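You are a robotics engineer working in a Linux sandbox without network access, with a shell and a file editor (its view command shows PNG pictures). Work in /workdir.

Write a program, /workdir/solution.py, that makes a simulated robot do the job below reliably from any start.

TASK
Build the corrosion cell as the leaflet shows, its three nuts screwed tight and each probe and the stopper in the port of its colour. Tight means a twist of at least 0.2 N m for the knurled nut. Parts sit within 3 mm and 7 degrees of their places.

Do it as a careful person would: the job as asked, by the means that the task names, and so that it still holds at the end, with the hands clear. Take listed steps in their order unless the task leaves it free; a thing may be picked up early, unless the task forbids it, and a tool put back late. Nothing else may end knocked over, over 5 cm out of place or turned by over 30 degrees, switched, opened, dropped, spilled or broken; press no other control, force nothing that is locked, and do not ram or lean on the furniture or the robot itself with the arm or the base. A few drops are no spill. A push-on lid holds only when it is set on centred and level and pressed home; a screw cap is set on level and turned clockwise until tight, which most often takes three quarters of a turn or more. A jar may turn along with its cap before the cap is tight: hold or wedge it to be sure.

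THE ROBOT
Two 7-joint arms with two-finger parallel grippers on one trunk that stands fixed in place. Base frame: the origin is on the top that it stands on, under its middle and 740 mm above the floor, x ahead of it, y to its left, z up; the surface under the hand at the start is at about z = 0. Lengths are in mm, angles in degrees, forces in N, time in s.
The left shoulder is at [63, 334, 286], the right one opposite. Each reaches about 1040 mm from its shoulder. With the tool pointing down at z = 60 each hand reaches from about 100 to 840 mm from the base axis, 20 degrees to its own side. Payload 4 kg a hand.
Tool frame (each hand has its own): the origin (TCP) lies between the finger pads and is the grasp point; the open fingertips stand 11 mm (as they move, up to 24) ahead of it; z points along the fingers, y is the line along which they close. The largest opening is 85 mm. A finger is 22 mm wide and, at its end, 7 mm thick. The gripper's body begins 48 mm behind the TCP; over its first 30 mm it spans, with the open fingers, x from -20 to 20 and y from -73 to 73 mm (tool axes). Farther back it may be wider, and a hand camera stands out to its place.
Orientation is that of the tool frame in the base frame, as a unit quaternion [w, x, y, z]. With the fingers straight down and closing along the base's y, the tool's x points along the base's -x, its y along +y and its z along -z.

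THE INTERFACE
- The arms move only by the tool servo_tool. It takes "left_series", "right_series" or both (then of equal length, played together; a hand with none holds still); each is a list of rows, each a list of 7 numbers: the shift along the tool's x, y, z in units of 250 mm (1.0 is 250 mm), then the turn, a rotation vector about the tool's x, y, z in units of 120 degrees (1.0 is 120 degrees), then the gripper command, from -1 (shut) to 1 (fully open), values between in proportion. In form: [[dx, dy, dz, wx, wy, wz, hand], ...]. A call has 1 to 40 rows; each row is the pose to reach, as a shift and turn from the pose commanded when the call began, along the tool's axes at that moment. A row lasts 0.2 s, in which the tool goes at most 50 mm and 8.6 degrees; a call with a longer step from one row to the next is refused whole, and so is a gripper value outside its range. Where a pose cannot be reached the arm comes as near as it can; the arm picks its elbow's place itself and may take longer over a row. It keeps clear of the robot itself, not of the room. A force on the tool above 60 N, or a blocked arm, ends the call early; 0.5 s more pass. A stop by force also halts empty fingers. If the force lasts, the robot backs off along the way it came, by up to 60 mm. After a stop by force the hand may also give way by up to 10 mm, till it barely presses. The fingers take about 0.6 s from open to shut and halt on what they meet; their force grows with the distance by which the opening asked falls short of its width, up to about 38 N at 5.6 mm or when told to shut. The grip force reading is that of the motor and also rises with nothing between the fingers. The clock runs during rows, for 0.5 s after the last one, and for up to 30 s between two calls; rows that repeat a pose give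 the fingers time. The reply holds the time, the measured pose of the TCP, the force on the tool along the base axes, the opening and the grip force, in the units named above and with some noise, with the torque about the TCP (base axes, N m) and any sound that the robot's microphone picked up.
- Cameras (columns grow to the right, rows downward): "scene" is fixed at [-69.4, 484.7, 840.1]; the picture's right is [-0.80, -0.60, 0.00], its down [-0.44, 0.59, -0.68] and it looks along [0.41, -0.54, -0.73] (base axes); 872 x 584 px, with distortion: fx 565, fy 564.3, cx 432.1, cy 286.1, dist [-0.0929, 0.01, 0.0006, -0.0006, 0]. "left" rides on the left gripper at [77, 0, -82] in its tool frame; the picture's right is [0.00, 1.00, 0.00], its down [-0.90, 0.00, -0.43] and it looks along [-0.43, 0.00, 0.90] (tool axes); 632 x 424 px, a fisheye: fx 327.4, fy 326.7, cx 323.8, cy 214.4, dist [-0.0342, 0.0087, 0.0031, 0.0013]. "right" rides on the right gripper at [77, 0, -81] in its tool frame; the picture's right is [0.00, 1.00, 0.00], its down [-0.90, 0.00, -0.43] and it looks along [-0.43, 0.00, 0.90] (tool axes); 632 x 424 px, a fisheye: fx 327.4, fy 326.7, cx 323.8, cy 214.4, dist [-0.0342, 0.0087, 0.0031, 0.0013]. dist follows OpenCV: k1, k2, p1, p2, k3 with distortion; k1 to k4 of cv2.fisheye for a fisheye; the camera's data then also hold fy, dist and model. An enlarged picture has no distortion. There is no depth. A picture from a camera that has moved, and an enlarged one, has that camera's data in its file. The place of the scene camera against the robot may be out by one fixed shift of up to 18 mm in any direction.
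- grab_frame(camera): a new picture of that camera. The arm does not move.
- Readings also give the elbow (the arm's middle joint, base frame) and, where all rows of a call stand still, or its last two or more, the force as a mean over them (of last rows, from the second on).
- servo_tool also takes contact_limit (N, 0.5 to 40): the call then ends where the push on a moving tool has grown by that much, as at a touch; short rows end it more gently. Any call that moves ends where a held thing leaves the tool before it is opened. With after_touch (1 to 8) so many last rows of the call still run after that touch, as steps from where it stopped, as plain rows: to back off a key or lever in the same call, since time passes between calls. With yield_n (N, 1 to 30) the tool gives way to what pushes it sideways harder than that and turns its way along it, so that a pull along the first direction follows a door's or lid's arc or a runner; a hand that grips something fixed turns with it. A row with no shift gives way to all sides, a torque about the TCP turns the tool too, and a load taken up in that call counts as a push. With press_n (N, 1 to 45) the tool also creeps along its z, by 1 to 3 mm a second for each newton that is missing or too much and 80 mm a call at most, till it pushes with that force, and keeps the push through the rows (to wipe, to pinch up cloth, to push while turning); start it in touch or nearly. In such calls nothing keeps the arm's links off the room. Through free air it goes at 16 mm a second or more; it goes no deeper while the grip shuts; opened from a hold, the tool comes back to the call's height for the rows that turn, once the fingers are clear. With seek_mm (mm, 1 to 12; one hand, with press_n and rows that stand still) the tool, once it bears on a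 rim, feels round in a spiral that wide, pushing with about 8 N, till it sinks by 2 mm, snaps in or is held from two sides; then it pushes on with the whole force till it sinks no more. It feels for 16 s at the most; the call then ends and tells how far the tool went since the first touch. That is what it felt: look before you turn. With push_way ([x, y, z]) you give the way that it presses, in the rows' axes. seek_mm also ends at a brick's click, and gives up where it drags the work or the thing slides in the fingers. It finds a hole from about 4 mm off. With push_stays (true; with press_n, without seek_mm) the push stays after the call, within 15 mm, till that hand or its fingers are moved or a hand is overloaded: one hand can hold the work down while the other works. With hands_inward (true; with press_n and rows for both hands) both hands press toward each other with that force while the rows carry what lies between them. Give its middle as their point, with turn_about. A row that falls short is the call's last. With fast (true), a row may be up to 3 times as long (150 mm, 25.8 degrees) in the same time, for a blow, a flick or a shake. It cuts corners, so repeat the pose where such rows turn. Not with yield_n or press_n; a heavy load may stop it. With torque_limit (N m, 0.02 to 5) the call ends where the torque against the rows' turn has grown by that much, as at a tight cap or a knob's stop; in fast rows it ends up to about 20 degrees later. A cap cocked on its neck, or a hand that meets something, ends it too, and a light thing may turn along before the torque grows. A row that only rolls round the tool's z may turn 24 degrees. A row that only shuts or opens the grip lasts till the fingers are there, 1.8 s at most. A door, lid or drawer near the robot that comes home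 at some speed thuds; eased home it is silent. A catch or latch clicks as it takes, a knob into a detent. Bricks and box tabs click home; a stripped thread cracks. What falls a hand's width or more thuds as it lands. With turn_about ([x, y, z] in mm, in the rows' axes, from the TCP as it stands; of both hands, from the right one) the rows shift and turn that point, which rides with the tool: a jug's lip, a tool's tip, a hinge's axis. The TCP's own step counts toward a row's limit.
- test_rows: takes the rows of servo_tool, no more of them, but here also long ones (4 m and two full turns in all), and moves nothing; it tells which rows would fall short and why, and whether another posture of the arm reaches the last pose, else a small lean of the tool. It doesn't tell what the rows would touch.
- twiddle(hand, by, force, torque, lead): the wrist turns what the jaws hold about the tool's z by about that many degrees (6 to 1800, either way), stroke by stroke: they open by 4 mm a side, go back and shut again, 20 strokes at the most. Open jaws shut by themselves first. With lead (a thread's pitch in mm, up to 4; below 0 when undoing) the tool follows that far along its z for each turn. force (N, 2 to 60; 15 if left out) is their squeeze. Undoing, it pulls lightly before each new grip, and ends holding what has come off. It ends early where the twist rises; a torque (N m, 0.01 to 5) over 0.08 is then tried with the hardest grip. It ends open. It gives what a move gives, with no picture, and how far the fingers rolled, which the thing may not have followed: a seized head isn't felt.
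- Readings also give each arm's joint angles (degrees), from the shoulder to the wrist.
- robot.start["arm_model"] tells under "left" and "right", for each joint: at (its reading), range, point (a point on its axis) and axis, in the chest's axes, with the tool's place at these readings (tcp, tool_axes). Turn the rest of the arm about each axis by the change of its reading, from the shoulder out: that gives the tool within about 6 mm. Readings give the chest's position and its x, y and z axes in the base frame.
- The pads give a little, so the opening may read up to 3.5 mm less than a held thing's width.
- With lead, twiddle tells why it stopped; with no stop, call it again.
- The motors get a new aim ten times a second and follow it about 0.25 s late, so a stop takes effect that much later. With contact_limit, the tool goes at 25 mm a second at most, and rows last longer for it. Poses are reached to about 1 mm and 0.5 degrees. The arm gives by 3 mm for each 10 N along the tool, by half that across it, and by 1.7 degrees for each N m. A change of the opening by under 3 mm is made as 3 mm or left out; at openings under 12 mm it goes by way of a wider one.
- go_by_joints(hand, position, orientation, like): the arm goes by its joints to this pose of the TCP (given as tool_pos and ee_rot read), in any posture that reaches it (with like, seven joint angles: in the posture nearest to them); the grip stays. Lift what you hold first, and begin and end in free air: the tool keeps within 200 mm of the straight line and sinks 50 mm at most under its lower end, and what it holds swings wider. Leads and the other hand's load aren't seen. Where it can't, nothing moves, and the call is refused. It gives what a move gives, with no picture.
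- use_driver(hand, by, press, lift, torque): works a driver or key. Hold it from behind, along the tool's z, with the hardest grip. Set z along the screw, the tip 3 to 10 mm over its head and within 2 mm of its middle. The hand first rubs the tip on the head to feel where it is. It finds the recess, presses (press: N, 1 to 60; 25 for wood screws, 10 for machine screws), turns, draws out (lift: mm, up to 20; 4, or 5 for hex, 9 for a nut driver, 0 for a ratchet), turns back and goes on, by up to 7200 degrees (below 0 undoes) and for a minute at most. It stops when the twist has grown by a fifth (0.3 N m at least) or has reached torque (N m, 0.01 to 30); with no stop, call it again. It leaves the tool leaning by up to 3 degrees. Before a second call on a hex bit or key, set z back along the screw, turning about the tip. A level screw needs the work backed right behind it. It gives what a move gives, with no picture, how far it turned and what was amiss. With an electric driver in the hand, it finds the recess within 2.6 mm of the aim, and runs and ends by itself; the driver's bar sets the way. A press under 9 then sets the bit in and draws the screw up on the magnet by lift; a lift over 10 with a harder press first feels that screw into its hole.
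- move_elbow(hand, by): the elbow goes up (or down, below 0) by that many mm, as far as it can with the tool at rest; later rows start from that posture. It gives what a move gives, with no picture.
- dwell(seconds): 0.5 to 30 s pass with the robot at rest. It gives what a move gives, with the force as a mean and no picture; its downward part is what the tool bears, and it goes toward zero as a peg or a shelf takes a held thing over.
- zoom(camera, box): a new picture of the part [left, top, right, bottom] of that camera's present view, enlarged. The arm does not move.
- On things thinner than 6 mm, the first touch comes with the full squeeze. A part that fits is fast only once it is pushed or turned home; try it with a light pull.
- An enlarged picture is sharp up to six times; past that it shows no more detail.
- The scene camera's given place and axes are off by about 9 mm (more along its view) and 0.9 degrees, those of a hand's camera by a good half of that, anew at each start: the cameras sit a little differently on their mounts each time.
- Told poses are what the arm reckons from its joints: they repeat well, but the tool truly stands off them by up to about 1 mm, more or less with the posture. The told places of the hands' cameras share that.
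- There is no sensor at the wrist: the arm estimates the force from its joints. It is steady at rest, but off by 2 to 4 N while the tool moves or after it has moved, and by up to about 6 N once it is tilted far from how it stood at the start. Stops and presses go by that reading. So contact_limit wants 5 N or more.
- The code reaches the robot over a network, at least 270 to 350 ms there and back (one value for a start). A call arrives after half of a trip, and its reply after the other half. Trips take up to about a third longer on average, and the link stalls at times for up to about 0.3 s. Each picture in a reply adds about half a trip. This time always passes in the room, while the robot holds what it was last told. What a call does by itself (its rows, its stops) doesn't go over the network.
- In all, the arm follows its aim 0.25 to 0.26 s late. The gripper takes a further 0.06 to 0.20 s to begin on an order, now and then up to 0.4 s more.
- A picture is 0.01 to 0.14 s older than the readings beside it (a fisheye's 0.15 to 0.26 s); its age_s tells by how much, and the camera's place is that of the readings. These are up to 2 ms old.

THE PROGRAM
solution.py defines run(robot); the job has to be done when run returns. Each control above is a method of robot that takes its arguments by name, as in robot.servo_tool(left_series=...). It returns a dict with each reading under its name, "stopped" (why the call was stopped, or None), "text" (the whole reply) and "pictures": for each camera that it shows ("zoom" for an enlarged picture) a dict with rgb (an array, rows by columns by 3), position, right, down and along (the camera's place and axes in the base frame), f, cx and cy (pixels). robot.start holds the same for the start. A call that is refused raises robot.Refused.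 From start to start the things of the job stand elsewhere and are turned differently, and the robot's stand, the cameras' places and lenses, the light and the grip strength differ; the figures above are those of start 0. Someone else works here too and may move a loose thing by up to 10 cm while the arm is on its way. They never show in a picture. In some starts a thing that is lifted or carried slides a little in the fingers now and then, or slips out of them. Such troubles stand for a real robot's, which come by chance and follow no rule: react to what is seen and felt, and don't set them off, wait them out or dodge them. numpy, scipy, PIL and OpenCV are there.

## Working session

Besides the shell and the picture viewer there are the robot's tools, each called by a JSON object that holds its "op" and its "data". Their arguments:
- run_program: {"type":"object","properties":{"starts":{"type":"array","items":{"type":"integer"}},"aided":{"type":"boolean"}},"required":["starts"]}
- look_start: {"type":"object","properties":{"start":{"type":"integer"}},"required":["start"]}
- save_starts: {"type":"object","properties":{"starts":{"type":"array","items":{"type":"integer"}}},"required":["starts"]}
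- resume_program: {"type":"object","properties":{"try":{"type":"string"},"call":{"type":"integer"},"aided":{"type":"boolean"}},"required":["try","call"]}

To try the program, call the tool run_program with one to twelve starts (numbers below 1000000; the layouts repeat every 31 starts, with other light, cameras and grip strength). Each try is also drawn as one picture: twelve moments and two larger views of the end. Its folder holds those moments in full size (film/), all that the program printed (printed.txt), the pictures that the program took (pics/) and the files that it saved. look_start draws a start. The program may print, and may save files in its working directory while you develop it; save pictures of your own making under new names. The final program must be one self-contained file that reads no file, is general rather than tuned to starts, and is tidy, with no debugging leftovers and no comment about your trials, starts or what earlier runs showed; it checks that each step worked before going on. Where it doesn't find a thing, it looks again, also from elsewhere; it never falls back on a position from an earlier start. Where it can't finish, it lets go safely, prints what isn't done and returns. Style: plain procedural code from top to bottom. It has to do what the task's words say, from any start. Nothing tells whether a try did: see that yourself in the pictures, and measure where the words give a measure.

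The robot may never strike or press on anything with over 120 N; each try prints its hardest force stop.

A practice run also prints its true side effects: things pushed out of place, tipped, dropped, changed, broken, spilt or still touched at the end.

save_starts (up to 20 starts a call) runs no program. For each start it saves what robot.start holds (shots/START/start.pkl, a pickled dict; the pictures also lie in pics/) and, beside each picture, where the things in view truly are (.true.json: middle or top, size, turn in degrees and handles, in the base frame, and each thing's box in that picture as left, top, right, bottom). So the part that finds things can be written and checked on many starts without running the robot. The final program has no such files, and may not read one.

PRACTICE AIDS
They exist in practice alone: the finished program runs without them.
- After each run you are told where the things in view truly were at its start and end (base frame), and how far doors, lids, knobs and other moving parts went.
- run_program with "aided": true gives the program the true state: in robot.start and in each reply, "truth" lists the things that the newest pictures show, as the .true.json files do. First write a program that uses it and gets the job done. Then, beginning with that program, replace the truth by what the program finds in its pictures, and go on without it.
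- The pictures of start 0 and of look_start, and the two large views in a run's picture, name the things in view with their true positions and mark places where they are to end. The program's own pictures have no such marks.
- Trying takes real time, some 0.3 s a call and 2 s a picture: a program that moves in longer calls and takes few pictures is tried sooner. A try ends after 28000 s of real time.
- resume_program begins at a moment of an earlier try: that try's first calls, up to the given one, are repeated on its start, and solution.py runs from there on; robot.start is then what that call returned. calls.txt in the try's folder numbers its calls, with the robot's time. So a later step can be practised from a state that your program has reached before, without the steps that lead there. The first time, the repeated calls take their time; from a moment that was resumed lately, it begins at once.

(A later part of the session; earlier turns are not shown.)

```bash
cd /workdir && cat src/p4_find.py
```

```text
# ---------------------------------------------------------------- finding things by their colours

def tone_of(rgb):
    """Log brightness, log red over green and log blue over green."""
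    return np.log(np.stack([rgb.mean(-1), rgb[..., 0] / rgb[..., 1], rgb[..., 2] / rgb[..., 1]], -1))


def tones(view):
    """The picture's tones. Notes the table's tone too, which stands in for views that show too little of the table."""
    if not hasattr(view, "tones"):
        view.tones = tone_of(cv2.GaussianBlur(view.rgb, (0, 0), 0.8) + 1)
        places = grid(np.arange(60, 480, 12), np.arange(-380, 440, 12), [0])
        places = places[visible(view, places)]
        if len(places) > 150 or view.hand not in state.table_tone:
            state.table_tone[view.hand] = np.median(sample(view.tones, project(view, places)[None])[0], axis=0)
        view.table_tone = state.table_tone[view.hand]
    return view.tones


def likeness(view, colour):
    """How well each pixel matches a colour, from 0 to 1. The mirror disc has no colour of its own, only an edge.

    A colour is reckoned in several shades, since it fades where a bright picture clips.
    """
    tone = tones(view)
    if colour == "edge":
        slope = np.hypot(*np.gradient(tone[..., 0]))
        return slope ** 2 / (slope ** 2 + 0.02 ** 2)
    middle, spread = np.array(COLOURS[colour])
    brightness, red, blue = np.exp(view.table_tone + middle)
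    rgb = np.array([red, 1, blue]) * 3 * brightness / (red + 1 + blue)
    shades = tone_of(np.minimum(np.outer(np.exp(np.linspace(-0.3, 0.3, 13)), rgb), 256))
    misses = [tone[..., 0] - shades[6, 0]] + [tone[..., k] - np.interp(tone[..., 0], shades[:, 0], shades[:, k]) for k in (1, 2)]
    return np.exp(-0.5 * sum((miss / s) ** 2 for miss, s in zip(misses, spread))).astype(np.float32)


def band(inner, outer, z):
    return np.vstack([circle(radius, z, int(3 * radius) + 6) for radius in np.linspace(inner, outer, 4)])


def paint_of(thing):
    return PROBES[thing.name][0] if thing.kind == "probe" else PAINTS[thing.kind]


def template(thing):
    """Where a thing shows a colour (weight above 0) and where it does not: a list of colour, level points, weight."""
    kind = thing.kind
    side = np.linspace(-1, 1, 30)
    plate, rim = grid(side, side, [0]), np.vstack([grid(side, [-1, 1], [0]), grid([-1, 1], side, [0])])
    if kind == "base":
        word = grid(np.arange(-24, 25, 2), [-76, -74, -72], [PLATE_TOP])
        return [("plate", 80 * plate + PLATE_TOP * UP, 0.7), ("plate", 96 * rim + PLATE_TOP * UP, -0.7),
                ("plate", word, -0.15), ("brass", circle(23, RING_TOP, 60), 0.5)]
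    if kind == "holder":
        top = np.array([*HOLDER_HALF, 0])
        return [("grey", 0.9 * top * plate + HOLDER_TOP * UP, 0.6), ("grey", (top + 25) * rim + HOLDER_TOP * UP, -0.6),
                ("edge", top * rim + HOLDER_TOP * UP, 0.8), ("edge", (top - 9) * rim + HOLDER_TOP * UP, -0.8)]
    if kind == "leaflet":
        slope, across = np.array([0, LEAFLET_DEPTH / LEAFLET_TOP, 1]), grid(np.arange(-200, 201, 5), [0], [0])
        beside = grid([-240, -230, -220, 220, 230, 240], [0], [0])
        layers = [("cream", across - [0, 15, 0], -0.3), ("cream", across + (LEAFLET_TOP + 20) * slope, -0.2)]
        for z in (10, LEAFLET_TOP / 2, LEAFLET_TOP - 10):
            layers += [("cream", across + z * slope, 0.4), ("cream", beside + z * slope, -0.2)]
        return layers
    if kind == "lid":
        rings = [(f"{paint} ring", PORT_RADIUS * spoke(port) + band(7, 11, LID_THICKNESS), 0.25)
                 for paint, _, port in PROBES.values() if f"{paint} ring" in COLOURS]
        return rings + [("white", band(52, 64, LID_THICKNESS), 0.5), ("white", band(92, 100, LID_THICKNESS), -0.5)]
    shape, colour = SHAPES[kind], paint_of(thing)
    if lie_of(thing) == 90:
        inner, outer = min(shape.radius, shape.height / 2), math.hypot(shape.radius, shape.height / 2)
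        return [(colour, band(1, 0.8 * inner, shape.radius), 1.0), (colour, band(outer + 6, outer + 13, shape.radius), -1.0)]
    if kind == "tube":
        return [(colour, band(48, 56, 40), 1.2), (colour, band(85, 100, 40), -0.6), (colour, band(2, 20, 40), -0.6)]
    if kind == "disc":
        return [(colour, circle(shape.radius, shape.height, 60), 1.3), (colour, band(2, 13, shape.height), -1.0),
                (colour, band(30, 38, shape.height), -0.5)]
    return [(colour, band(BORES.get(kind, 2) + 2, shape.radius - 2, shape.height), 1.0),
            (colour, band(shape.radius + 9, shape.radius + 16, shape.height), -1.0)]


def colour_map(views, colour, z):
    """A plan of the level z: how well each cell matches the colour in the views that show it."""
    cells = grid(MAP_X, MAP_Y, [z]).reshape(len(MAP_X), len(MAP_Y), 3)
    total, weight = np.zeros((2, len(MAP_X), len(MAP_Y)), np.float32)
    for view in views:
        coarse = cells[1::3, 1::3].reshape(-1, 3)
        shown = visible(view, coarse) * (400 / np.linalg.norm(coarse - view.eye, axis=1)) ** 3
        shown = cv2.resize(shown.reshape(cells[1::3, 1::3].shape[:2]), total.shape[::-1])
        total += shown * sample(likeness(view, colour), project(view, cells))
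        weight += shown
    return total / (weight + 0.1)


def candidates(name, views, level=0.0, lie=0, lift=0.0):
    """The free places at a level over which the views, laid over each other, look most like that thing."""
    thing = laid(name, level * UP, lie)
    layers, maps = template(thing), {}
    for colour, points, _ in layers:
        if (colour, points[0, 2]) not in maps:
            maps[colour, points[0, 2]] = colour_map(views, colour, level + lift + points[0, 2])
    yaws = {"base": np.arange(0, 360, 6), "lid": np.arange(0, 360, 10), "holder": np.arange(0, 180, 5),
            "leaflet": np.arange(-160, -19, 4)}.get(thing.kind, [0])
    scores = np.zeros((len(yaws), len(MAP_X), len(MAP_Y)), np.float32)
    for score, yaw in zip(scores, yaws):
        for colour, points, weight in layers:
            cells = np.rint((points @ turn(UP, yaw).T)[:, :2] / MAP_STEP).astype(int)
            reach = np.abs(cells).max()
            kernel = np.zeros((2 * reach + 1, 2 * reach + 1), np.float32)
            np.add.at(kernel, tuple((cells + reach).T), weight / len(points))
            score += cv2.filter2D(maps[colour, points[0, 2]], -1, kernel, borderType=cv2.BORDER_CONSTANT)
    places, found = grid(MAP_X, MAP_Y, [level]), []
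    best = scores.max(0).ravel() * is_free(places)
    while len(found) < 4 and best.max() > max(0.15, 0.55 * found[0].score if found else 0):
        i = best.argmax()
        found.append(new_thing(name, places[i] + lift * UP, yaws[scores.reshape(len(yaws), -1)[:, i].argmax()]))
        found[-1].score = float(best[i])
        best[np.linalg.norm(places - places[i], axis=1) < (1.8 * SHAPES[thing.kind].radius if thing.kind in SHAPES else 100)] = 0
    return found


def is_free(places):
    """Which places lie on the table, the base, the holder or the lid, and have no known thing on them."""
    faces, sky = [solids(thing)[0] for thing in state.things.values() if thing.kind in ("base", "holder", "lid")], 1e6 * UP
    return ~hidden(places + 3 * UP, sky, known_solids(None)) & ((places[:, 2] < 3) | hidden(places - 3 * UP, sky, faces))


def best_views(thing, views):
    worth = [seen_edges(thing, view)[1] / np.linalg.norm(view.eye - thing.at) for view in views]
    return [views[i] for i in np.argsort(worth)[::-1][:3]]


def locate(name, views):
    """Looks for a thing where it stands before the work, and notes it where the views bear it out best."""
    fits = []
    for spot in candidates(name, views, HOLDER_TOP if name in PROBES else 0.0):
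        nearest = best_views(spot, views)
        fit = fit_edges(fit_edges(spot, nearest, sliding(spot, 10, 5)), nearest, sliding(spot, 2, 1))
        note("candidate", name, fit.at, yaw_of(fit), fit.score, fit.support)
        if fit.support > LEAST_SUPPORT[fit.kind] and is_free(fit.at[None])[0]:
            fits.append(fit)
    if fits:
        state.things[name] = max(fits, key=lambda fit: fit.score * fit.support ** 2)


def has_its_colour(thing, views):
    shape, colour = SHAPES[thing.kind], paint_of(thing)
    points = on(thing, circle(max(0.7 * shape.radius, shape.wall), 0.75 * shape.height, 24))
    return colour == "edge" or np.median([sample(likeness(view, colour), project(view, points)[None]).mean() for view in views]) > 0.1


def stands_in_port(probe, view):
    """Whether the top of a probe's handle shows where it belongs. Its edges tell little against the port's ring."""
    top = on(probe, circle(0.77 * SHAPES["probe"].radius, SHAPES["probe"].height, 24))
    share = (sample(likeness(view, paint_of(probe)), project(view, top)[None]) > 0.1).mean()
    note("in_port", probe.name, share)
    return share > 0.55


def adopt(fit):
    """Notes a fit as the thing's place, if the pictures bear it out."""
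    note("fit", fit.name, fit.at, fit.at - state.things[fit.name].at, yaw_of(fit), tilt_of(fit), fit.support)
    if fit.support < LEAST_SUPPORT[fit.kind]:
        return False
    state.things[fit.name].at, state.things[fit.name].axes = fit.at, fit.axes
    return True


def sight(name, view, either_way_up=False):
    """Measures anew where a resting thing is; tells whether it is still there."""
    thing = state.things[name]
    freedoms = sliding(thing, 8, 2) + [shift(UP, 0, 1.0)] * (thing.kind in ("base", "lid"))
    fit = fit_edges(thing, [view], freedoms)
    if either_way_up and thing.kind in UPENDED_BONUS and lie_of(thing) != 90:
        both = fit, fit_edges(upended(thing), [view], freedoms)
        fit = max(both, key=lambda fit: fit.support + UPENDED_BONUS[fit.kind] * (lie_of(fit) == 180))
    return (thing.kind != "probe" or has_its_colour(fit, [view])) and adopt(fit)


def move_cell(before):
    """Takes all that is in the cell along with the one part whose place has just been measured anew."""
    after = state.things[before.name]
    swivelled = after.axes @ before.axes.T
    for part in [state.things[name] for name in state.cell if name != before.name]:
        part.at, part.axes = after.at + swivelled @ (part.at - before.at), swivelled @ part.axes


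def sight_cell(view):
    """Measures anew where the cell is, by its lid or else by its base."""
    before = copy_of(state.things["lid" if "lid" in state.cell else "base"])
    seen = sight(before.name, view)
    move_cell(before)
    return seen


def sight_height(name, view, play=0.3):
    """Measures anew how high a thing is that can only move up and down: on a stud or between the fingers."""
    thing = state.things[name]
    return adopt(fit_edges(thing, [view], [shift(UP, 12, 5.0), shift([1, 0, 0], play, play), shift([0, 1, 0], play, play)]))


def sight_held(name, view):
    """Measures anew how a thing sits between the fingers. The lid's weight can also swing it."""
    if name != "lid":
        return sight_height(name, view)
    ahead, across = spoke(heading_of(view.R)), view.R[:, 1]
    freedoms = [shift(UP, 12, 8), shift(ahead, 0, 2), shift(across, 0, 1), swivel(across, 8, 4), swivel(ahead, 0, 2), swivel(UP, 8, 4)]
    return adopt(fit_edges(state.things[name], [view], freedoms, pivot=view.p + 20 * view.R[:, 2]))


# ---------------------------------------------------------------- surveying the table

def sweep(radius, twist=0.0):
    """Views of the whole table from high up, three from each hand."""
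    views = []
    for hand in HANDS:
        for outward in (-55, -5, 40):
            if travel(hand, *around(hand, outward, radius, 420, twist, lean=-14)):
                note("survey", hand, outward)
                views.append(look(hand))
    return views


def views_over(hand, at, stations, most=math.inf):
    """Views of a place from stations over it, each a height, a twist of the hand and a shift along the tool's x and y."""
    views, rows = [], obstacles()
    for z, twist, x, y in stations:
        R = tool_axes(bearing(at - SHOULDER[hand]) + twist)
        p, R = within_reach(hand, level_with(at + R @ [x, y, 0], z), R)
        if len(views) < most and clearance(p, R, 85, UP, rows) > 15 and (swing if views and z > 214 else travel)(hand, p, R):
            note("cal", hand, z, twist)
            views.append(look(hand))
    return views


def calibrate(views):
    """Finds the base roughly, and then on it how both cameras sit. Adds the views taken for that."""
    stations = [(330, -90, 0, -70), (330, 0, -70, 0), (330, 90, 40, 70), (215, 120, 0, 30),
                (215, 60, -60, -30), (215, 0, 20, -30), (215, -60, -60, 30), (215, -120, 0, 0)]
    for base in candidates("base", views)[:2]:
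        state.things["base"] = base
        for hand in HANDS[::-1]:
            if not state.calibrated[hand]:
                close = views_over(hand, base.at, stations)
                if not fit_mount(hand, close):
                    break
                views += close
        del state.things["base"]
    for view in views:
        mount(view, state.mounts[view.hand])
    return all(state.calibrated.values())


def locate_all(names, views):
    """Looks for those of these things that are not known; tells whether all are known then."""
    for name in names:
        if name not in state.things:
            locate(name, views)
    return all(name in state.things for name in names)


def survey():
    """Finds the whole kit, looking again from elsewhere for what is missing."""
    names = [*FIXTURES, "lid", "cap", "tube", *NUTS, "disc", *PROBES]
    views = [make_view(hand, state.robot.start["pictures"][hand], tool_pose(hand)[0], opening(hand)) for hand in HANDS]
    for hand in HANDS:
        p, R = state.aim[hand]
        move(hand, level_with(p, max(p[2], 400)), step=40)
    for radius, twist in SWEEPS:
        views += sweep(radius, twist)
        if (all(state.calibrated.values()) or calibrate(views)) and locate_all(names, views):
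            feet = [rows[rows[:, 2] < 25] for rows in [robot_body(), *map(body, state.things.values())]]
            state.table = ConvexHull(np.vstack(feet)[:, :2]).equations
            return
    raise Unfinished("not found: " + ", ".join(name for name in names if name not in state.things))


# ---------------------------------------------------------------- finding what was moved or has fallen

def tumbling(thing):
    """The freedoms of a thing that may rest on anything."""
    tips = [swivel(UP, 0, 5), swivel(thing.axes[:, 1], 12, 15)] if lie_of(thing) == 90 else [swivel(axis, 10, 10) for axis in np.eye(3)[:2]]
    return [shift([1, 0, 0], 0, 5), shift([0, 1, 0], 0, 5), shift(UP, 10, 10), *tips] + [swivel(UP, 0, 5)] * (thing.kind == "lid")


def guesses(spot, lies):
    """The ways in which a thing can rest at a spot with these lies: flat, lying, or with one side up on something."""
    flat = [laid(spot.name, spot.at, lie, yaw=yaw_of(spot)) for lie in lies if lie != 90]
    lying = [laid(spot.name, spot.at, 90, toward) for toward in range(0, 360, 15) if 90 in lies]
    propped = [laid(spot.name, spot.at, abs(lie - 10), toward, yaw_of(spot)) for lie in lies if lie != 90 for toward in range(0, 360, 45)]
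    return flat + lying + propped * (spot.kind != "probe")


def likely_spots(name, views):
    """Where the colours hint at a thing on all that it can have fallen on, the best first: each a score and guesses."""
    thing, spots = new_thing(name, [0, 0, 0]), []
    for level in [0.0, PLATE_TOP, HOLDER_TOP] + [lid.at[2] + LID_THICKNESS for lid in state.things.values() if lid.kind == "lid"]:
        if thing.kind == "probe":  # It lies, stands on its rod, or has its rod in a hole.
            ways = [(90, 0.0, (90,)), (0, rod_of(name), (0,))] + ([(0, 0.0, (0,))] if level > rod_of(name) + 5 else [])
        else:
            ways = [(lie, 0.0, SHAPES[thing.kind].lies) for lie in SHAPES[thing.kind].lies[:2]]
        for lie, lift, lies in ways:
            spots += [(spot.score, guesses(spot, lies)) for spot in candidates(name, views, level, lie, lift)]
    return sorted([spot for spot in spots if off_table(spot[1][0].at) < 180], key=lambda spot: -spot[0])


def is_buried(thing):
    """Whether a thing would be inside the holder or the leaflet, but for a rod in its hole."""
    points = np.array([middle_of(thing), on(thing, -rod_of(thing.name) * UP) if lie_of(thing) == 90 else middle_of(thing)])
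    return hidden(points, 1e6 * UP, [solids(state.things[name])[0] for name in ("holder", "leaflet")]).any()


def evidence(fit):
    """How much speaks for a fit. One that is not propped up is the likelier."""
    if is_buried(fit):
        return -math.inf
    level = min(abs(tilt_of(fit) - lie) for lie in (0, 90, 180)) < 0.01
    return (fit.support - LEAST_SUPPORT[fit.kind] * (0.84 if level else 1.0)) * fit.count


def fit_fallen(guessed, views):
    """Of these ways for a thing to rest, the one that the views bear out best."""
    views, floor = best_views(guessed[0], views), underside(guessed[0]) - 1 - SHAPES[guessed[0].kind].radius / 25
    fits = loose = sorted([fit_edges(guess, views, sliding(guess, 10, 8), middle_of(guess)) for guess in guessed], key=evidence)[::-1]
    for most in (5, 2) if len(fits) > 1 else ():
        loose = sorted([fit_edges(fit, views, tumbling(fit), middle_of(fit)) for fit in loose[:most]], key=evidence)[::-1]
        fits = fits + [fit for fit in loose if underside(fit) > floor]
    best = max(fits, key=evidence)
    note("candidate", best.name, guessed[0].at, "best", middle_of(best), tilt_of(best), best.support, best.count)
    return best


def close_views(thing):
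    """Views of a thing from close by and from three sides."""
    shape, at, views = SHAPES[thing.kind], middle_of(thing), []
    height = max(170, at[2] + 100 + shape.radius)
    for hand in sorted(HANDS, key=lambda hand: abs(apart(at, SHOULDER[hand]) - 420)):
        if len(views) < 3:
            set_opening(hand, 85)
            views += views_over(hand, at, [(height, twist, x, 0) for x in (20, 90) for twist in (0, 110, -110, 55, -55)], 3 - len(views))
    return views


def is_genuine(fit, views):
    """Whether a fit has its thing's colour, and is not some known thing. The disc's empty seat looks much like the disc."""
    middle = middle_of(fit)
    if is_buried(fit) or (fit.name == "disc" and apart(middle, state.things["base"].at) < 12 and middle[2] < PLATE_TOP + 5):
        return False
    others = [thing for thing in state.things.values() if thing.kind in ("nut", "probe")]
    return all(np.linalg.norm(middle - middle_of(other)) > 15 for other in others) and has_its_colour(fit, best_views(fit, views))


def is_new(guessed, earlier):
    return all(len(guessed) != len(other) or np.linalg.norm(guessed[0].at - other[0].at) > 8 for other in earlier)


def search(lost, views, tried):
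    """Looks for a thing where it was and wherever it can have fallen, then at the likeliest new spots from close by."""
    options, fits = [], []
    for score, guessed in [(0.6, [lost])] + likely_spots(lost.name, views):
        if len(options) < 9 and is_new(guessed, tried + [other for _, _, other in options]):
            fit = fit_fallen(guessed, views)
            options.append((score * fit.support ** 2 * math.sqrt(fit.count) * (0.2 + is_genuine(fit, views)), fit, guessed))
    for _, rough, guessed in sorted(options, key=lambda option: -option[0])[:3]:
        views += close_views(rough)
        tried.append(guessed)
        fit = fit_fallen(guessed, views)
        if fit.support > LEAST_SUPPORT[fit.kind] and is_genuine(fit, views):
            fits.append(fit)
            if fit.support > 1.6 * LEAST_SUPPORT[fit.kind]:
                break
    return fits


def find_again(name, hand):
    """Looks for a thing that may not be where it was: first from over that place, then all over the table."""
    note("find_again", name)
    rise(hand)
    set_opening(hand, 85)
    lost, moved, tried, fits = state.things.pop(name), [], [], []
    views = views_over(hand, lost.at, [(330, twist, x, y) for twist, x, y in ((0, -60, 0), (70, -30, 90), (-70, -30, -90))])
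    if name == "base":
        moved = [name]
    elif name in PROBES and views and apart(lost.at, state.things["holder"].at) < HOLDER_HALF[0] and not sight("holder", views[0]):
        moved = ["holder"] + [other for other in PROBES if other not in (name, *state.cell)]
        state.things = {other: thing for other, thing in state.things.items() if other not in moved}
    for more in (None, *SWEEPS):
        views += sweep(*more) if more else []
        if locate_all(moved, views):
            if name in moved:
                return
            fits += search(lost, views, tried)
            if any(fit.support > 1.35 * LEAST_SUPPORT[fit.kind] for fit in fits):
                break
    if not fits:
        raise Unfinished(f"the {name} is nowhere to be seen")
    state.things[name] = max(fits, key=evidence)
    note("found", name, state.things[name].at, state.things[name].axes[:, 2], state.things[name].support)
```

```bash
cd /workdir && cat src/p5_task.py
```

```text
# ---------------------------------------------------------------- taking, carrying and setting down

def seat_of(name):
    """Where a part belongs, going by the newest sight of the base or the lid."""
    base, lid, kind = state.things["base"], state.things["lid"], state.things[name].kind
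    if kind == "probe":
        port = PROBES[name][2]
        at = on(lid, SHAPES["lid"].height * UP if port is None else PORT_RADIUS * spoke(port) + LID_THICKNESS * UP)
    elif kind == "nut":
        at = on(lid, STUD_RADIUS * spoke(state.studs[name]) + (SEAT_HEIGHT[kind] - SEAT_HEIGHT["lid"]) * UP)
    else:
        at = on(base, SEAT_HEIGHT[kind] * UP)
    return as_goal(new_thing(name, at, yaw_of(base)), seat=True)


def is_seated(name):
    thing, seat = state.things[name], seat_of(name)
    aligned = tilt_of(thing) < 4 and (name != "lid" or abs(wrap(yaw_of(thing) - yaw_of(seat))) < 3)
    return aligned and np.linalg.norm(thing.at - seat.at) < 2.5


def holds(plan):
    return state.grip[plan.hand] == -1 and opening(plan.hand) > 2 and state.now[plan.hand + "_grasp_force"] > 10


def holds_as_planned(plan):
    """Whether the opening is the thing's width. A makeshift grip may turn the thing, so any width will do for it."""
    return holds(plan) and (plan.makeshift or -3.6 < opening(plan.hand) - plan.width < 2.5)


def hold_on(thing, hand):
    """A thing's place and axes in the tool's frame."""
    p, R = tool_pose(hand)
    return SimpleNamespace(at=R.T @ (thing.at - p), axes=R.T @ thing.axes)


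def square_up(hold, kind, grip):
    """Corrects a hold for the pads having centred the thing and set its axis along their faces."""
    axis, pinch = hold.axes[:, 2], (fingertip(grip.width) - 8) * UP
    R = turn(np.cross(axis, axis * [1, 0, 1]), math.degrees(1))
    hold.at, hold.axes = pinch + R @ (hold.at - pinch), R @ hold.axes
    hold.at[1] = -grip.side * SHAPES[kind].wall


def follow(name, hand):
    """Notes a held thing where the tool now has it."""
    thing, (p, R) = state.things[name], tool_pose(hand)
    thing.at, thing.axes = p + R @ state.hold.at, R @ state.hold.axes


def let_go(hand, way):
    set_opening(hand, opening(hand) + 13)
    p, R = state.aim[hand]
    play(hand, steps((p, R), (p + 25 * way, R), 8) + steps((p + 25 * way, R), (p + 110 * way, R), 30))


def take(name, plan):
    """Looks at a thing from above and from close by, grips it and lifts it. Tells whether it did."""
    thing, hand = state.things[name], plan.hand
    planned = copy_of(thing)
    p, R = grip_pose(thing, plan.take, plan)
    way = way_in(thing.kind, R)
    set_opening(hand, plan.width + plan.play)
    if not travel(hand, p + HOVER * way, R) or not reaches(hand, p, R):
        return False
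    for stand_off in (45, 0):
        note("take", name, stand_off)
        seen = sight(name, look(hand), either_way_up=True)
        as_planned = seen and apart(thing.at, planned.at) < 6 and np.linalg.norm(rotvec(thing.axes @ planned.axes.T)) < 10
        aim = grip_pose(thing, plan.take, plan)[0] + stand_off * way
        if not as_planned or move(hand, aim, R, contact_limit=12)["stopped"]:
            move(hand, p + HOVER * way, R, step=15)
            if not seen:
                find_again(name, hand)
            return False
    set_opening(hand, 0)
    if not holds_as_planned(plan):
        set_opening(hand, max(opening(hand), plan.width) + 13)
        move(hand, p + HOVER * way, R, step=15)
        return False
    note("gripped", name)
    state.hold, thing.in_port = hold_on(thing, hand), False
    if not plan.makeshift:
        square_up(state.hold, thing.kind, plan)
    move(hand, aim + 110 * way, R, step=15)
    return True


def pose_for(plan):
    """The tool's pose that has the held thing level at the plan's goal."""
    R = tool_axes(plan.leave, plan.lean + plan.tip)
    R = righting(R @ state.hold.axes[:, 2]) @ R
    if plan.goal.seat and plan.goal.kind == "lid":
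        R = turn(UP, yaw_of(plan.goal) - bearing(R @ state.hold.axes[:, 0])) @ R
    return plan.goal.at - R @ state.hold.at, R


def plan_route(name, plan, over_goal, leaving, arriving, twist):
    """How a held thing passes all others on its way to a pose over its goal: best low, and over the bare table.

    The hand climbs to a first pose with the axes leaving, goes from start to end, and comes down from a last pose with
    the axes arriving. It twists either early, from first to start, or late, from end to last.
    """
    hand, shape, here = plan.hand, SHAPES[state.things[name].kind], state.aim[plan.hand]
    load = state.hold.at + drum(shape.radius, -rod_of(name), shape.height, 16) @ state.hold.axes.T
    boxes, rows = np.vstack([hand_boxes(plan.width), [[load.min(0), load.max(0)]]]), obstacles([name])
    bystanders, lowest, best = obstacles([name, *state.cell]), max(here[0][2], over_goal[0][2]), None
    for z in np.arange(lowest, max(lowest, 370) + 1, 15):
        first, last = within_reach(hand, level_with(here[0], z), leaving), within_reach(hand, level_with(over_goal[0], z), arriving)
        climbs = [steps(low, high, 40) for low, high in ((here, first), (over_goal, last))]
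        for early, bow in itertools.product({twist, 0.0}, (0, -70, 70, -140, 140)):
            starts = [(first[0], turn(UP, angle) @ leaving) for angle in np.linspace(0, early, 8)]
            ends = [(last[0], turn(UP, angle) @ arriving) for angle in np.linspace(early - twist, 0, 8)]
            poses = route(hand, starts[-1], ends[0], bow)
            passed = starts + poses + ends + [pose for climb in climbs for pose in climb[len(climb) // 2:]]
            lack = max(0.0, 18 - min(room(boxes, *pose, rows) for pose in passed))
            cost = lack + z / 50 + abs(bow) / 100 + 0.5 * (early != twist) + 0.4 * overflown(poses, bystanders)
            if cost < cost_of(best):
                best = SimpleNamespace(first=first, start=starts[-1], end=ends[0], last=last, early=early, bow=bow, cost=cost)
        if best.cost < z / 50 + 0.3:
            break
    note("carry", name, best.cost, best.first[0][2], best.bow, best.early, twist)
    return best


def carry(name, plan):
    """Takes a held thing to a place over its goal. Tells whether it got there."""
    hand, kind = plan.hand, state.things[name].kind
    (p0, R0), (p, R) = state.aim[hand], pose_for(plan)
    p = p + max(plan.goal.entry + 50, 110 - plan.goal.at[2]) * way_in(kind, R)
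    leaving, arriving = [tool_axes(heading_of(axes)) if plan.tip else axes for axes in (R0, R)]
    twist = twist_of(hand, p, arriving) - twist_of(hand, p0, leaving)
    twist = twist if (plan.tip or not plan.lean) and abs(twist) > 40 else 0.0
    way = plan_route(name, plan, (p, R), leaving, arriving, twist)
    going = (way.first[0][2] < p0[2] + 2 and not plan.tip) or not move(hand, *way.first, step=25)["stopped"]
    if going and way.early:
        going = swing(hand, *way.start) and holds(plan)
    going = going and not play(hand, route(hand, state.aim[hand], way.end, way.bow))["stopped"]
    if going and way.early != twist:
        going = swing(hand, *way.last) and holds(plan)
    return going and not move(hand, p, R, step=25)["stopped"] and np.linalg.norm(tool_pose(hand)[0] - p) < 10


def sight_load(name, plan):
    """Measures anew how a thing sits in the grip and where its seat is. Tells whether both are still there."""
    hand, kind = plan.hand, state.things[name].kind
    view = look(hand)
    follow(name, hand)
    if not holds(plan):
        return False
    if sight_held(name, view):
        state.hold = hold_on(state.things[name], hand)
    if plan.goal.seat and kind != "lid" and apart(state.things[name].at, plan.goal.at) < 20:
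        if not sight_cell(view) and "lid" not in state.cell:
            return False
        plan.goal = seat_of(name)
    return True


def has_caught(name, plan):
    """Whether a thing that was lowered has stopped short of its goal.

    On the table it may come down with one edge first, and a probe whose rod is well in its hole drops the rest of the way.
    """
    thing = state.things[name]
    highest = plan.goal.at[2] + (12 if not plan.goal.entry else 9 if thing.kind == "probe" else 2)
    follow(name, plan.hand)
    note("touch", name, thing.at - plan.goal.at)
    if thing.at[2] > highest:
        sight_load(name, plan)
    return holds(plan) and thing.at[2] > highest


def set_down(name, plan):
    """Lowers a held thing to its goal by sight and then by touch; where it catches, feels round and tries to the side."""
    thing, hand, entry = state.things[name], plan.hand, plan.goal.entry
    note("over", name)
    if not sight_load(name, plan):
        return False
    for nudge in NUDGES:
        p, R = pose_for(plan)
        move(hand, p + (entry + 10) * UP, R, step=6, contact_limit=12)
        note("enter", name, nudge)
        if not sight_load(name, plan):
            return False
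        p, R = pose_for(plan)
        p = p + turn(UP, heading_of(R)) @ [*nudge, 0]
        above = (p + (entry + 8) * UP, R)
        poses = steps(state.aim[hand], above, 3) + [above] + steps(above, (p - 3 * UP, R), 3)
        play(hand, poses + poses[-1:], contact_limit=8)
        caught = has_caught(name, plan)
        if caught and plan.goal.seat and thing.kind != "probe":
            play(hand, [state.aim[hand]] * 2, press_n=8, seek_mm=3, push_way=(R.T @ -UP).tolist())
            caught = has_caught(name, plan)
        if not caught:
            return holds(plan)
        move(hand, state.aim[hand][0] + (plan.goal.at[2] + entry + 10 - thing.at[2]) * UP, step=6)
    return False


def deliver(name, plan):
    """Carries a held thing to the plan's goal and leaves it there. Tells whether it did; if not, it may still be held."""
    thing, hand = state.things[name], plan.hand
    note("lifted", name)
    arrived = sight_load(name, plan) and carry(name, plan) and set_down(name, plan)
    if holds(plan) and not arrived:
        return False
    follow(name, hand)
    if apart(thing.at, plan.goal.at) < 6:
        thing.at[2], thing.axes = plan.goal.at[2], righting(thing.axes[:, 2]) @ thing.axes
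        thing.in_port = plan.goal.seat and name in PROBES
    if arrived:
        let_go(hand, way_in(thing.kind, state.aim[hand][1]))
    note("after", name)
    if plan.makeshift or not (arrived and sight_left(name, look(hand))):
        find_again(name, hand)
    return arrived


def sight_left(name, view):
    """Checks on a thing that the hand has just left, and on the cell that it may stand in."""
    thing = state.things[name]
    if name != "lid" and apart(thing.at, state.things["base"].at) < PLATE_HALF:
        sight_cell(view)
    return stands_in_port(thing, view) if thing.in_port else sight(name, view)


def study_base(hand, heading):
    """Looks at the base from close above, and for it if it is not there."""
    p, R = grip_pose(seat_of("lid"), heading, new_grip("lid"))
    set_opening(hand, 85)
    note("study", "base")
    if travel(hand, p + 90 * UP, R) and not sight_cell(look(hand)):
        before, parts = state.things["base"], {name: state.things.pop(name) for name in state.cell[1:]}
        find_again("base", hand)
        state.things.update(parts)
        move_cell(before)


def put_back(name, plan, origin):
    """Returns a held thing that did not go in to where it was taken from."""
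    deliver(name, SimpleNamespace(**{**vars(plan), "leave": plan.take, "tip": 0.0, "goal": as_goal(origin)}))
    if holds(plan):
        raise Unfinished(f"the {name} goes neither to its seat nor back")
    if "lid" not in state.cell:
        study_base(plan.hand, plan.leave)


def fit_part(name):
    """Brings a part to its seat, by way of the table where no one grip does it, and tries again after a mishap."""
    shunned = []
    for _ in range(24):
        plan = plan_move(name, seat_of(name), shunned)
        if not plan:
            raise Unfinished(f"no grip reaches the {name}")
        note("plan", name, plan)
        if name == "lid" and plan.goal.seat:
            study_base(plan.hand, plan.leave)  # The lid will hide it.
            plan.goal = seat_of(name)
        origin = copy_of(state.things[name])
        if take(name, plan):
            if deliver(name, plan) and is_seated(name):
                state.cell.append(name)
                return
            if holds(plan):
                put_back(name, plan, origin)
        shunned = shunned + [plan] if apart(origin.at, state.things[name].at) < 6 else []
    raise Unfinished(f"the {name} does not go to its seat")


# ---------------------------------------------------------------- the nuts

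def stroke(hand, back, forth=0.0, sink=0.0):
    """Opens, rolls back, shuts on the nut and turns it clockwise."""
    p, R = state.aim[hand]
    loose = (SHAPES["nut"].width + 10) / 42.5 - 1
    out = np.linspace(0, back, math.ceil(back / 22.5) + 1).tolist() + [back]
    home = np.linspace(0, 1, math.ceil(forth / 22.5) + 1).tolist() + [1.0]
    rows = [[0, 0, 0, 0, 0, -angle / 120, loose] for angle in out]
    rows += [[0, 0, share * sink / 250, 0, 0, (share * forth - back) / 120, -1] for share in home]
    reply = ask("servo_tool", **{hand + "_series": rows})
    state.grip[hand] = -1.0
    track(hand, p + sink * R[:, 2], R @ turn(UP, forth - back), sure=not reply["stopped"])


def view_of_stud(name, hand):
    """A new view of a nut on its stud, with the cell and so the stud measured anew."""
    view = look(hand)
    sight_cell(view)
    state.things[name].at = level_with(seat_of(name).at, state.things[name].at[2])
    return view


def stand_over(name, hand, p, R):
    """Takes the open hand to a place over a nut on its stud, and measures the nut from there."""
    set_opening(hand, SHAPES["nut"].width + 13)
    if not travel(hand, p + 60 * UP, R):
        raise Unfinished(f"the {hand} arm finds no way to the {name}")
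    note("stand", name)
    if not sight(name, view_of_stud(name, hand)):
        raise Unfinished(f"the {name} is not seen on its stud")


def draw_home(hand, p, R):
    """A short stroke with the fingertips resting on the lid, which takes a nut further than a free grip does."""
    move(hand, p, R @ turn(UP, -30))
    move(hand, p - 12 * UP, step=2, contact_limit=8)
    note("home", tool_pose(hand)[0] - p)
    stroke(hand, 0, 60, sink=1.0)
    set_opening(hand, SHAPES["nut"].width + 13)
    move(hand, p, step=4)


def turn_nut(name, stance, degrees, home=False):
    """Turns a nut on its stud, stroke by stroke, and measures its height afterward."""
    nut, hand = state.things[name], stance.hand
    stand_over(name, hand, *grip_pose(nut, stance.heading, stance))
    p, R = grip_pose(nut, stance.heading, stance)
    if move(hand, p, R, contact_limit=12)["stopped"]:
        raise Unfinished(f"the fingers do not get round the {name}")
    count = math.ceil(degrees / (2 * stance.sweep))
    sweep, sink = degrees / count, min(PITCH * degrees / 360, max(0.0, thread_left(name)))
    for k in range(count):
        stroke(hand, sweep if k else sweep / 2, sweep, sink / count)
        if not holds_as_planned(stance):
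            raise Unfinished(f"the {name} is no longer between the fingers")
    weak = state.now[hand + "_grasp_force"] < FIRM_GRIP
    set_opening(hand, SHAPES["nut"].width + 13)
    for _ in range(home * (1 + weak)):
        draw_home(hand, p, R)
    move(hand, state.aim[hand][0] + 60 * UP, step=15)
    nut.at = nut.at - sink * UP
    note("turned", name)
    sight_height(name, view_of_stud(name, hand))


def press_along(hand, shift):
    """Shifts the aim of a tool that presses on a nut's rim. The arm is springy, so the tool lags behind."""
    p, R = state.aim[hand]
    poses = steps((p, R), (p + shift, R), 4)
    return play(hand, poses + poses[-1:] * 2, press_n=RIM_PRESS, push_way=(R.T @ -UP).tolist())


def push_nut(name):
    """Presses the shut fingertips on a nut's rim and pushes it round. Tells whether it is down and bears the twist asked for."""
    nut, push = state.things[name], plan_push(name)
    hand, along = push.hand, spoke(push.way)
    stand_over(name, hand, *rim_pose(nut, push))
    p, R = rim_pose(nut, push)
    set_opening(hand, 0)
    move(hand, p + 8 * UP, R, step=15)
    move(hand, p - 6 * UP, R, step=2, contact_limit=8)
    reply = press_along(hand, 0 * along)
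    start, pushed, slid, twist = tool_pose(hand)[0], 0.0, 0.0, 0.0
    nut.at = nut.at + (start[2] - p[2]) * UP
    note("rim", name, push, start - p, thread_left(name))
    while not reply["stopped"] and twist < 1.4 * TIGHT and slid < 6 and pushed < 40:
        reply = press_along(hand, 4 * along)
        pushed, slid = pushed + 4, (tool_pose(hand)[0] - start) @ along
        twist = max(twist, -along @ reply[hand + "_wrist_force"] * SHAPES["nut"].radius / 1000)
        note("slid", name, pushed, slid, np.array(reply[hand + "_wrist_force"]) @ np.array([along, spoke(push.way + 90), UP]).T)
    if not reply["stopped"]:
        press_along(hand, (slid - pushed) * along)
    move(hand, state.aim[hand][0] + 60 * UP, step=6)
    note("pushed", name, twist)
    return twist >= TIGHT and -THREAD < thread_left(name) < THREAD / 2


def thread_left(name):
    """How far a nut stands above the lid."""
    return state.things[name].at[2] - state.things["lid"].at[2] - LID_THICKNESS


def handiest_nut(stud):
    """Of the nuts that are not on a stud yet, the one that is easiest to bring to this one."""
    options = []
    for name in [name for name in NUTS if name not in state.studs]:
        state.studs[name] = stud
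        plan = plan_move(name, seat_of(name), ())
        del state.studs[name]
        options.append((cost_of(plan) + 30 * bool(plan and not plan.goal.seat), name))
    return min(options)[1]


def fit_nuts():
    """Runs all three nuts down to just short of the lid, so that it is not pulled askew, then tightens them in turn."""
    stances = {}
    for stud in STUD_BEARINGS:
        name = handiest_nut(stud)
        state.studs[name] = stud
        fit_part(name)
        stances[name] = plan_stance(name)
        turn_nut(name, stances[name], 360 * THREAD / PITCH - 120)
    loose = list(state.studs)
    for name in loose:
        turn_nut(name, stances[name], 540)
    for degrees in (180, 720, 720, 720):
        for name in loose:
            turn_nut(name, stances[name], degrees, home=True)
        loose = [name for name in loose if not push_nut(name)]
    if loose:
        print(f"Turned home, but not felt to be tight: {', '.join(loose)}.")


# ---------------------------------------------------------------- the job

def begin(robot):
    state.robot, state.now = robot, robot.start
    state.aim = {hand: tool_pose(hand) for hand in HANDS}
    state.trust, state.grip = dict.fromkeys(HANDS, 1), dict.fromkeys(HANDS, 1.0)
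    state.parked, state.calibrated = dict.fromkeys(HANDS, False), dict.fromkeys(HANDS, False)
    state.mounts = {hand: np.zeros(6) for hand in HANDS}
    state.things, state.cell, state.studs, state.table_tone = {}, ["base"], {}, {}


def clear_hands():
    """Sets down by touch whatever a hand still holds, and takes both hands away."""
    for hand in HANDS:
        if state.grip[hand] == -1 and opening(hand) > 1.5:
            move(hand, level_with(state.aim[hand][0], 20), step=5, contact_limit=8)
            let_go(hand, UP)
    for hand in HANDS:
        park(hand)


def run(robot):
    begin(robot)
    to_do = ["disc", "cap", "tube", "lid", "nuts", *PROBES]
    try:
        survey()
        while to_do:
            if to_do[0] == "nuts":
                fit_nuts()
            else:
                fit_part(to_do[0])
            del to_do[0]
    except (Unfinished, robot.Refused) as trouble:
        print(f"Stopped: {trouble}. Not done: {', '.join(to_do)}.")
    clear_hands()
```

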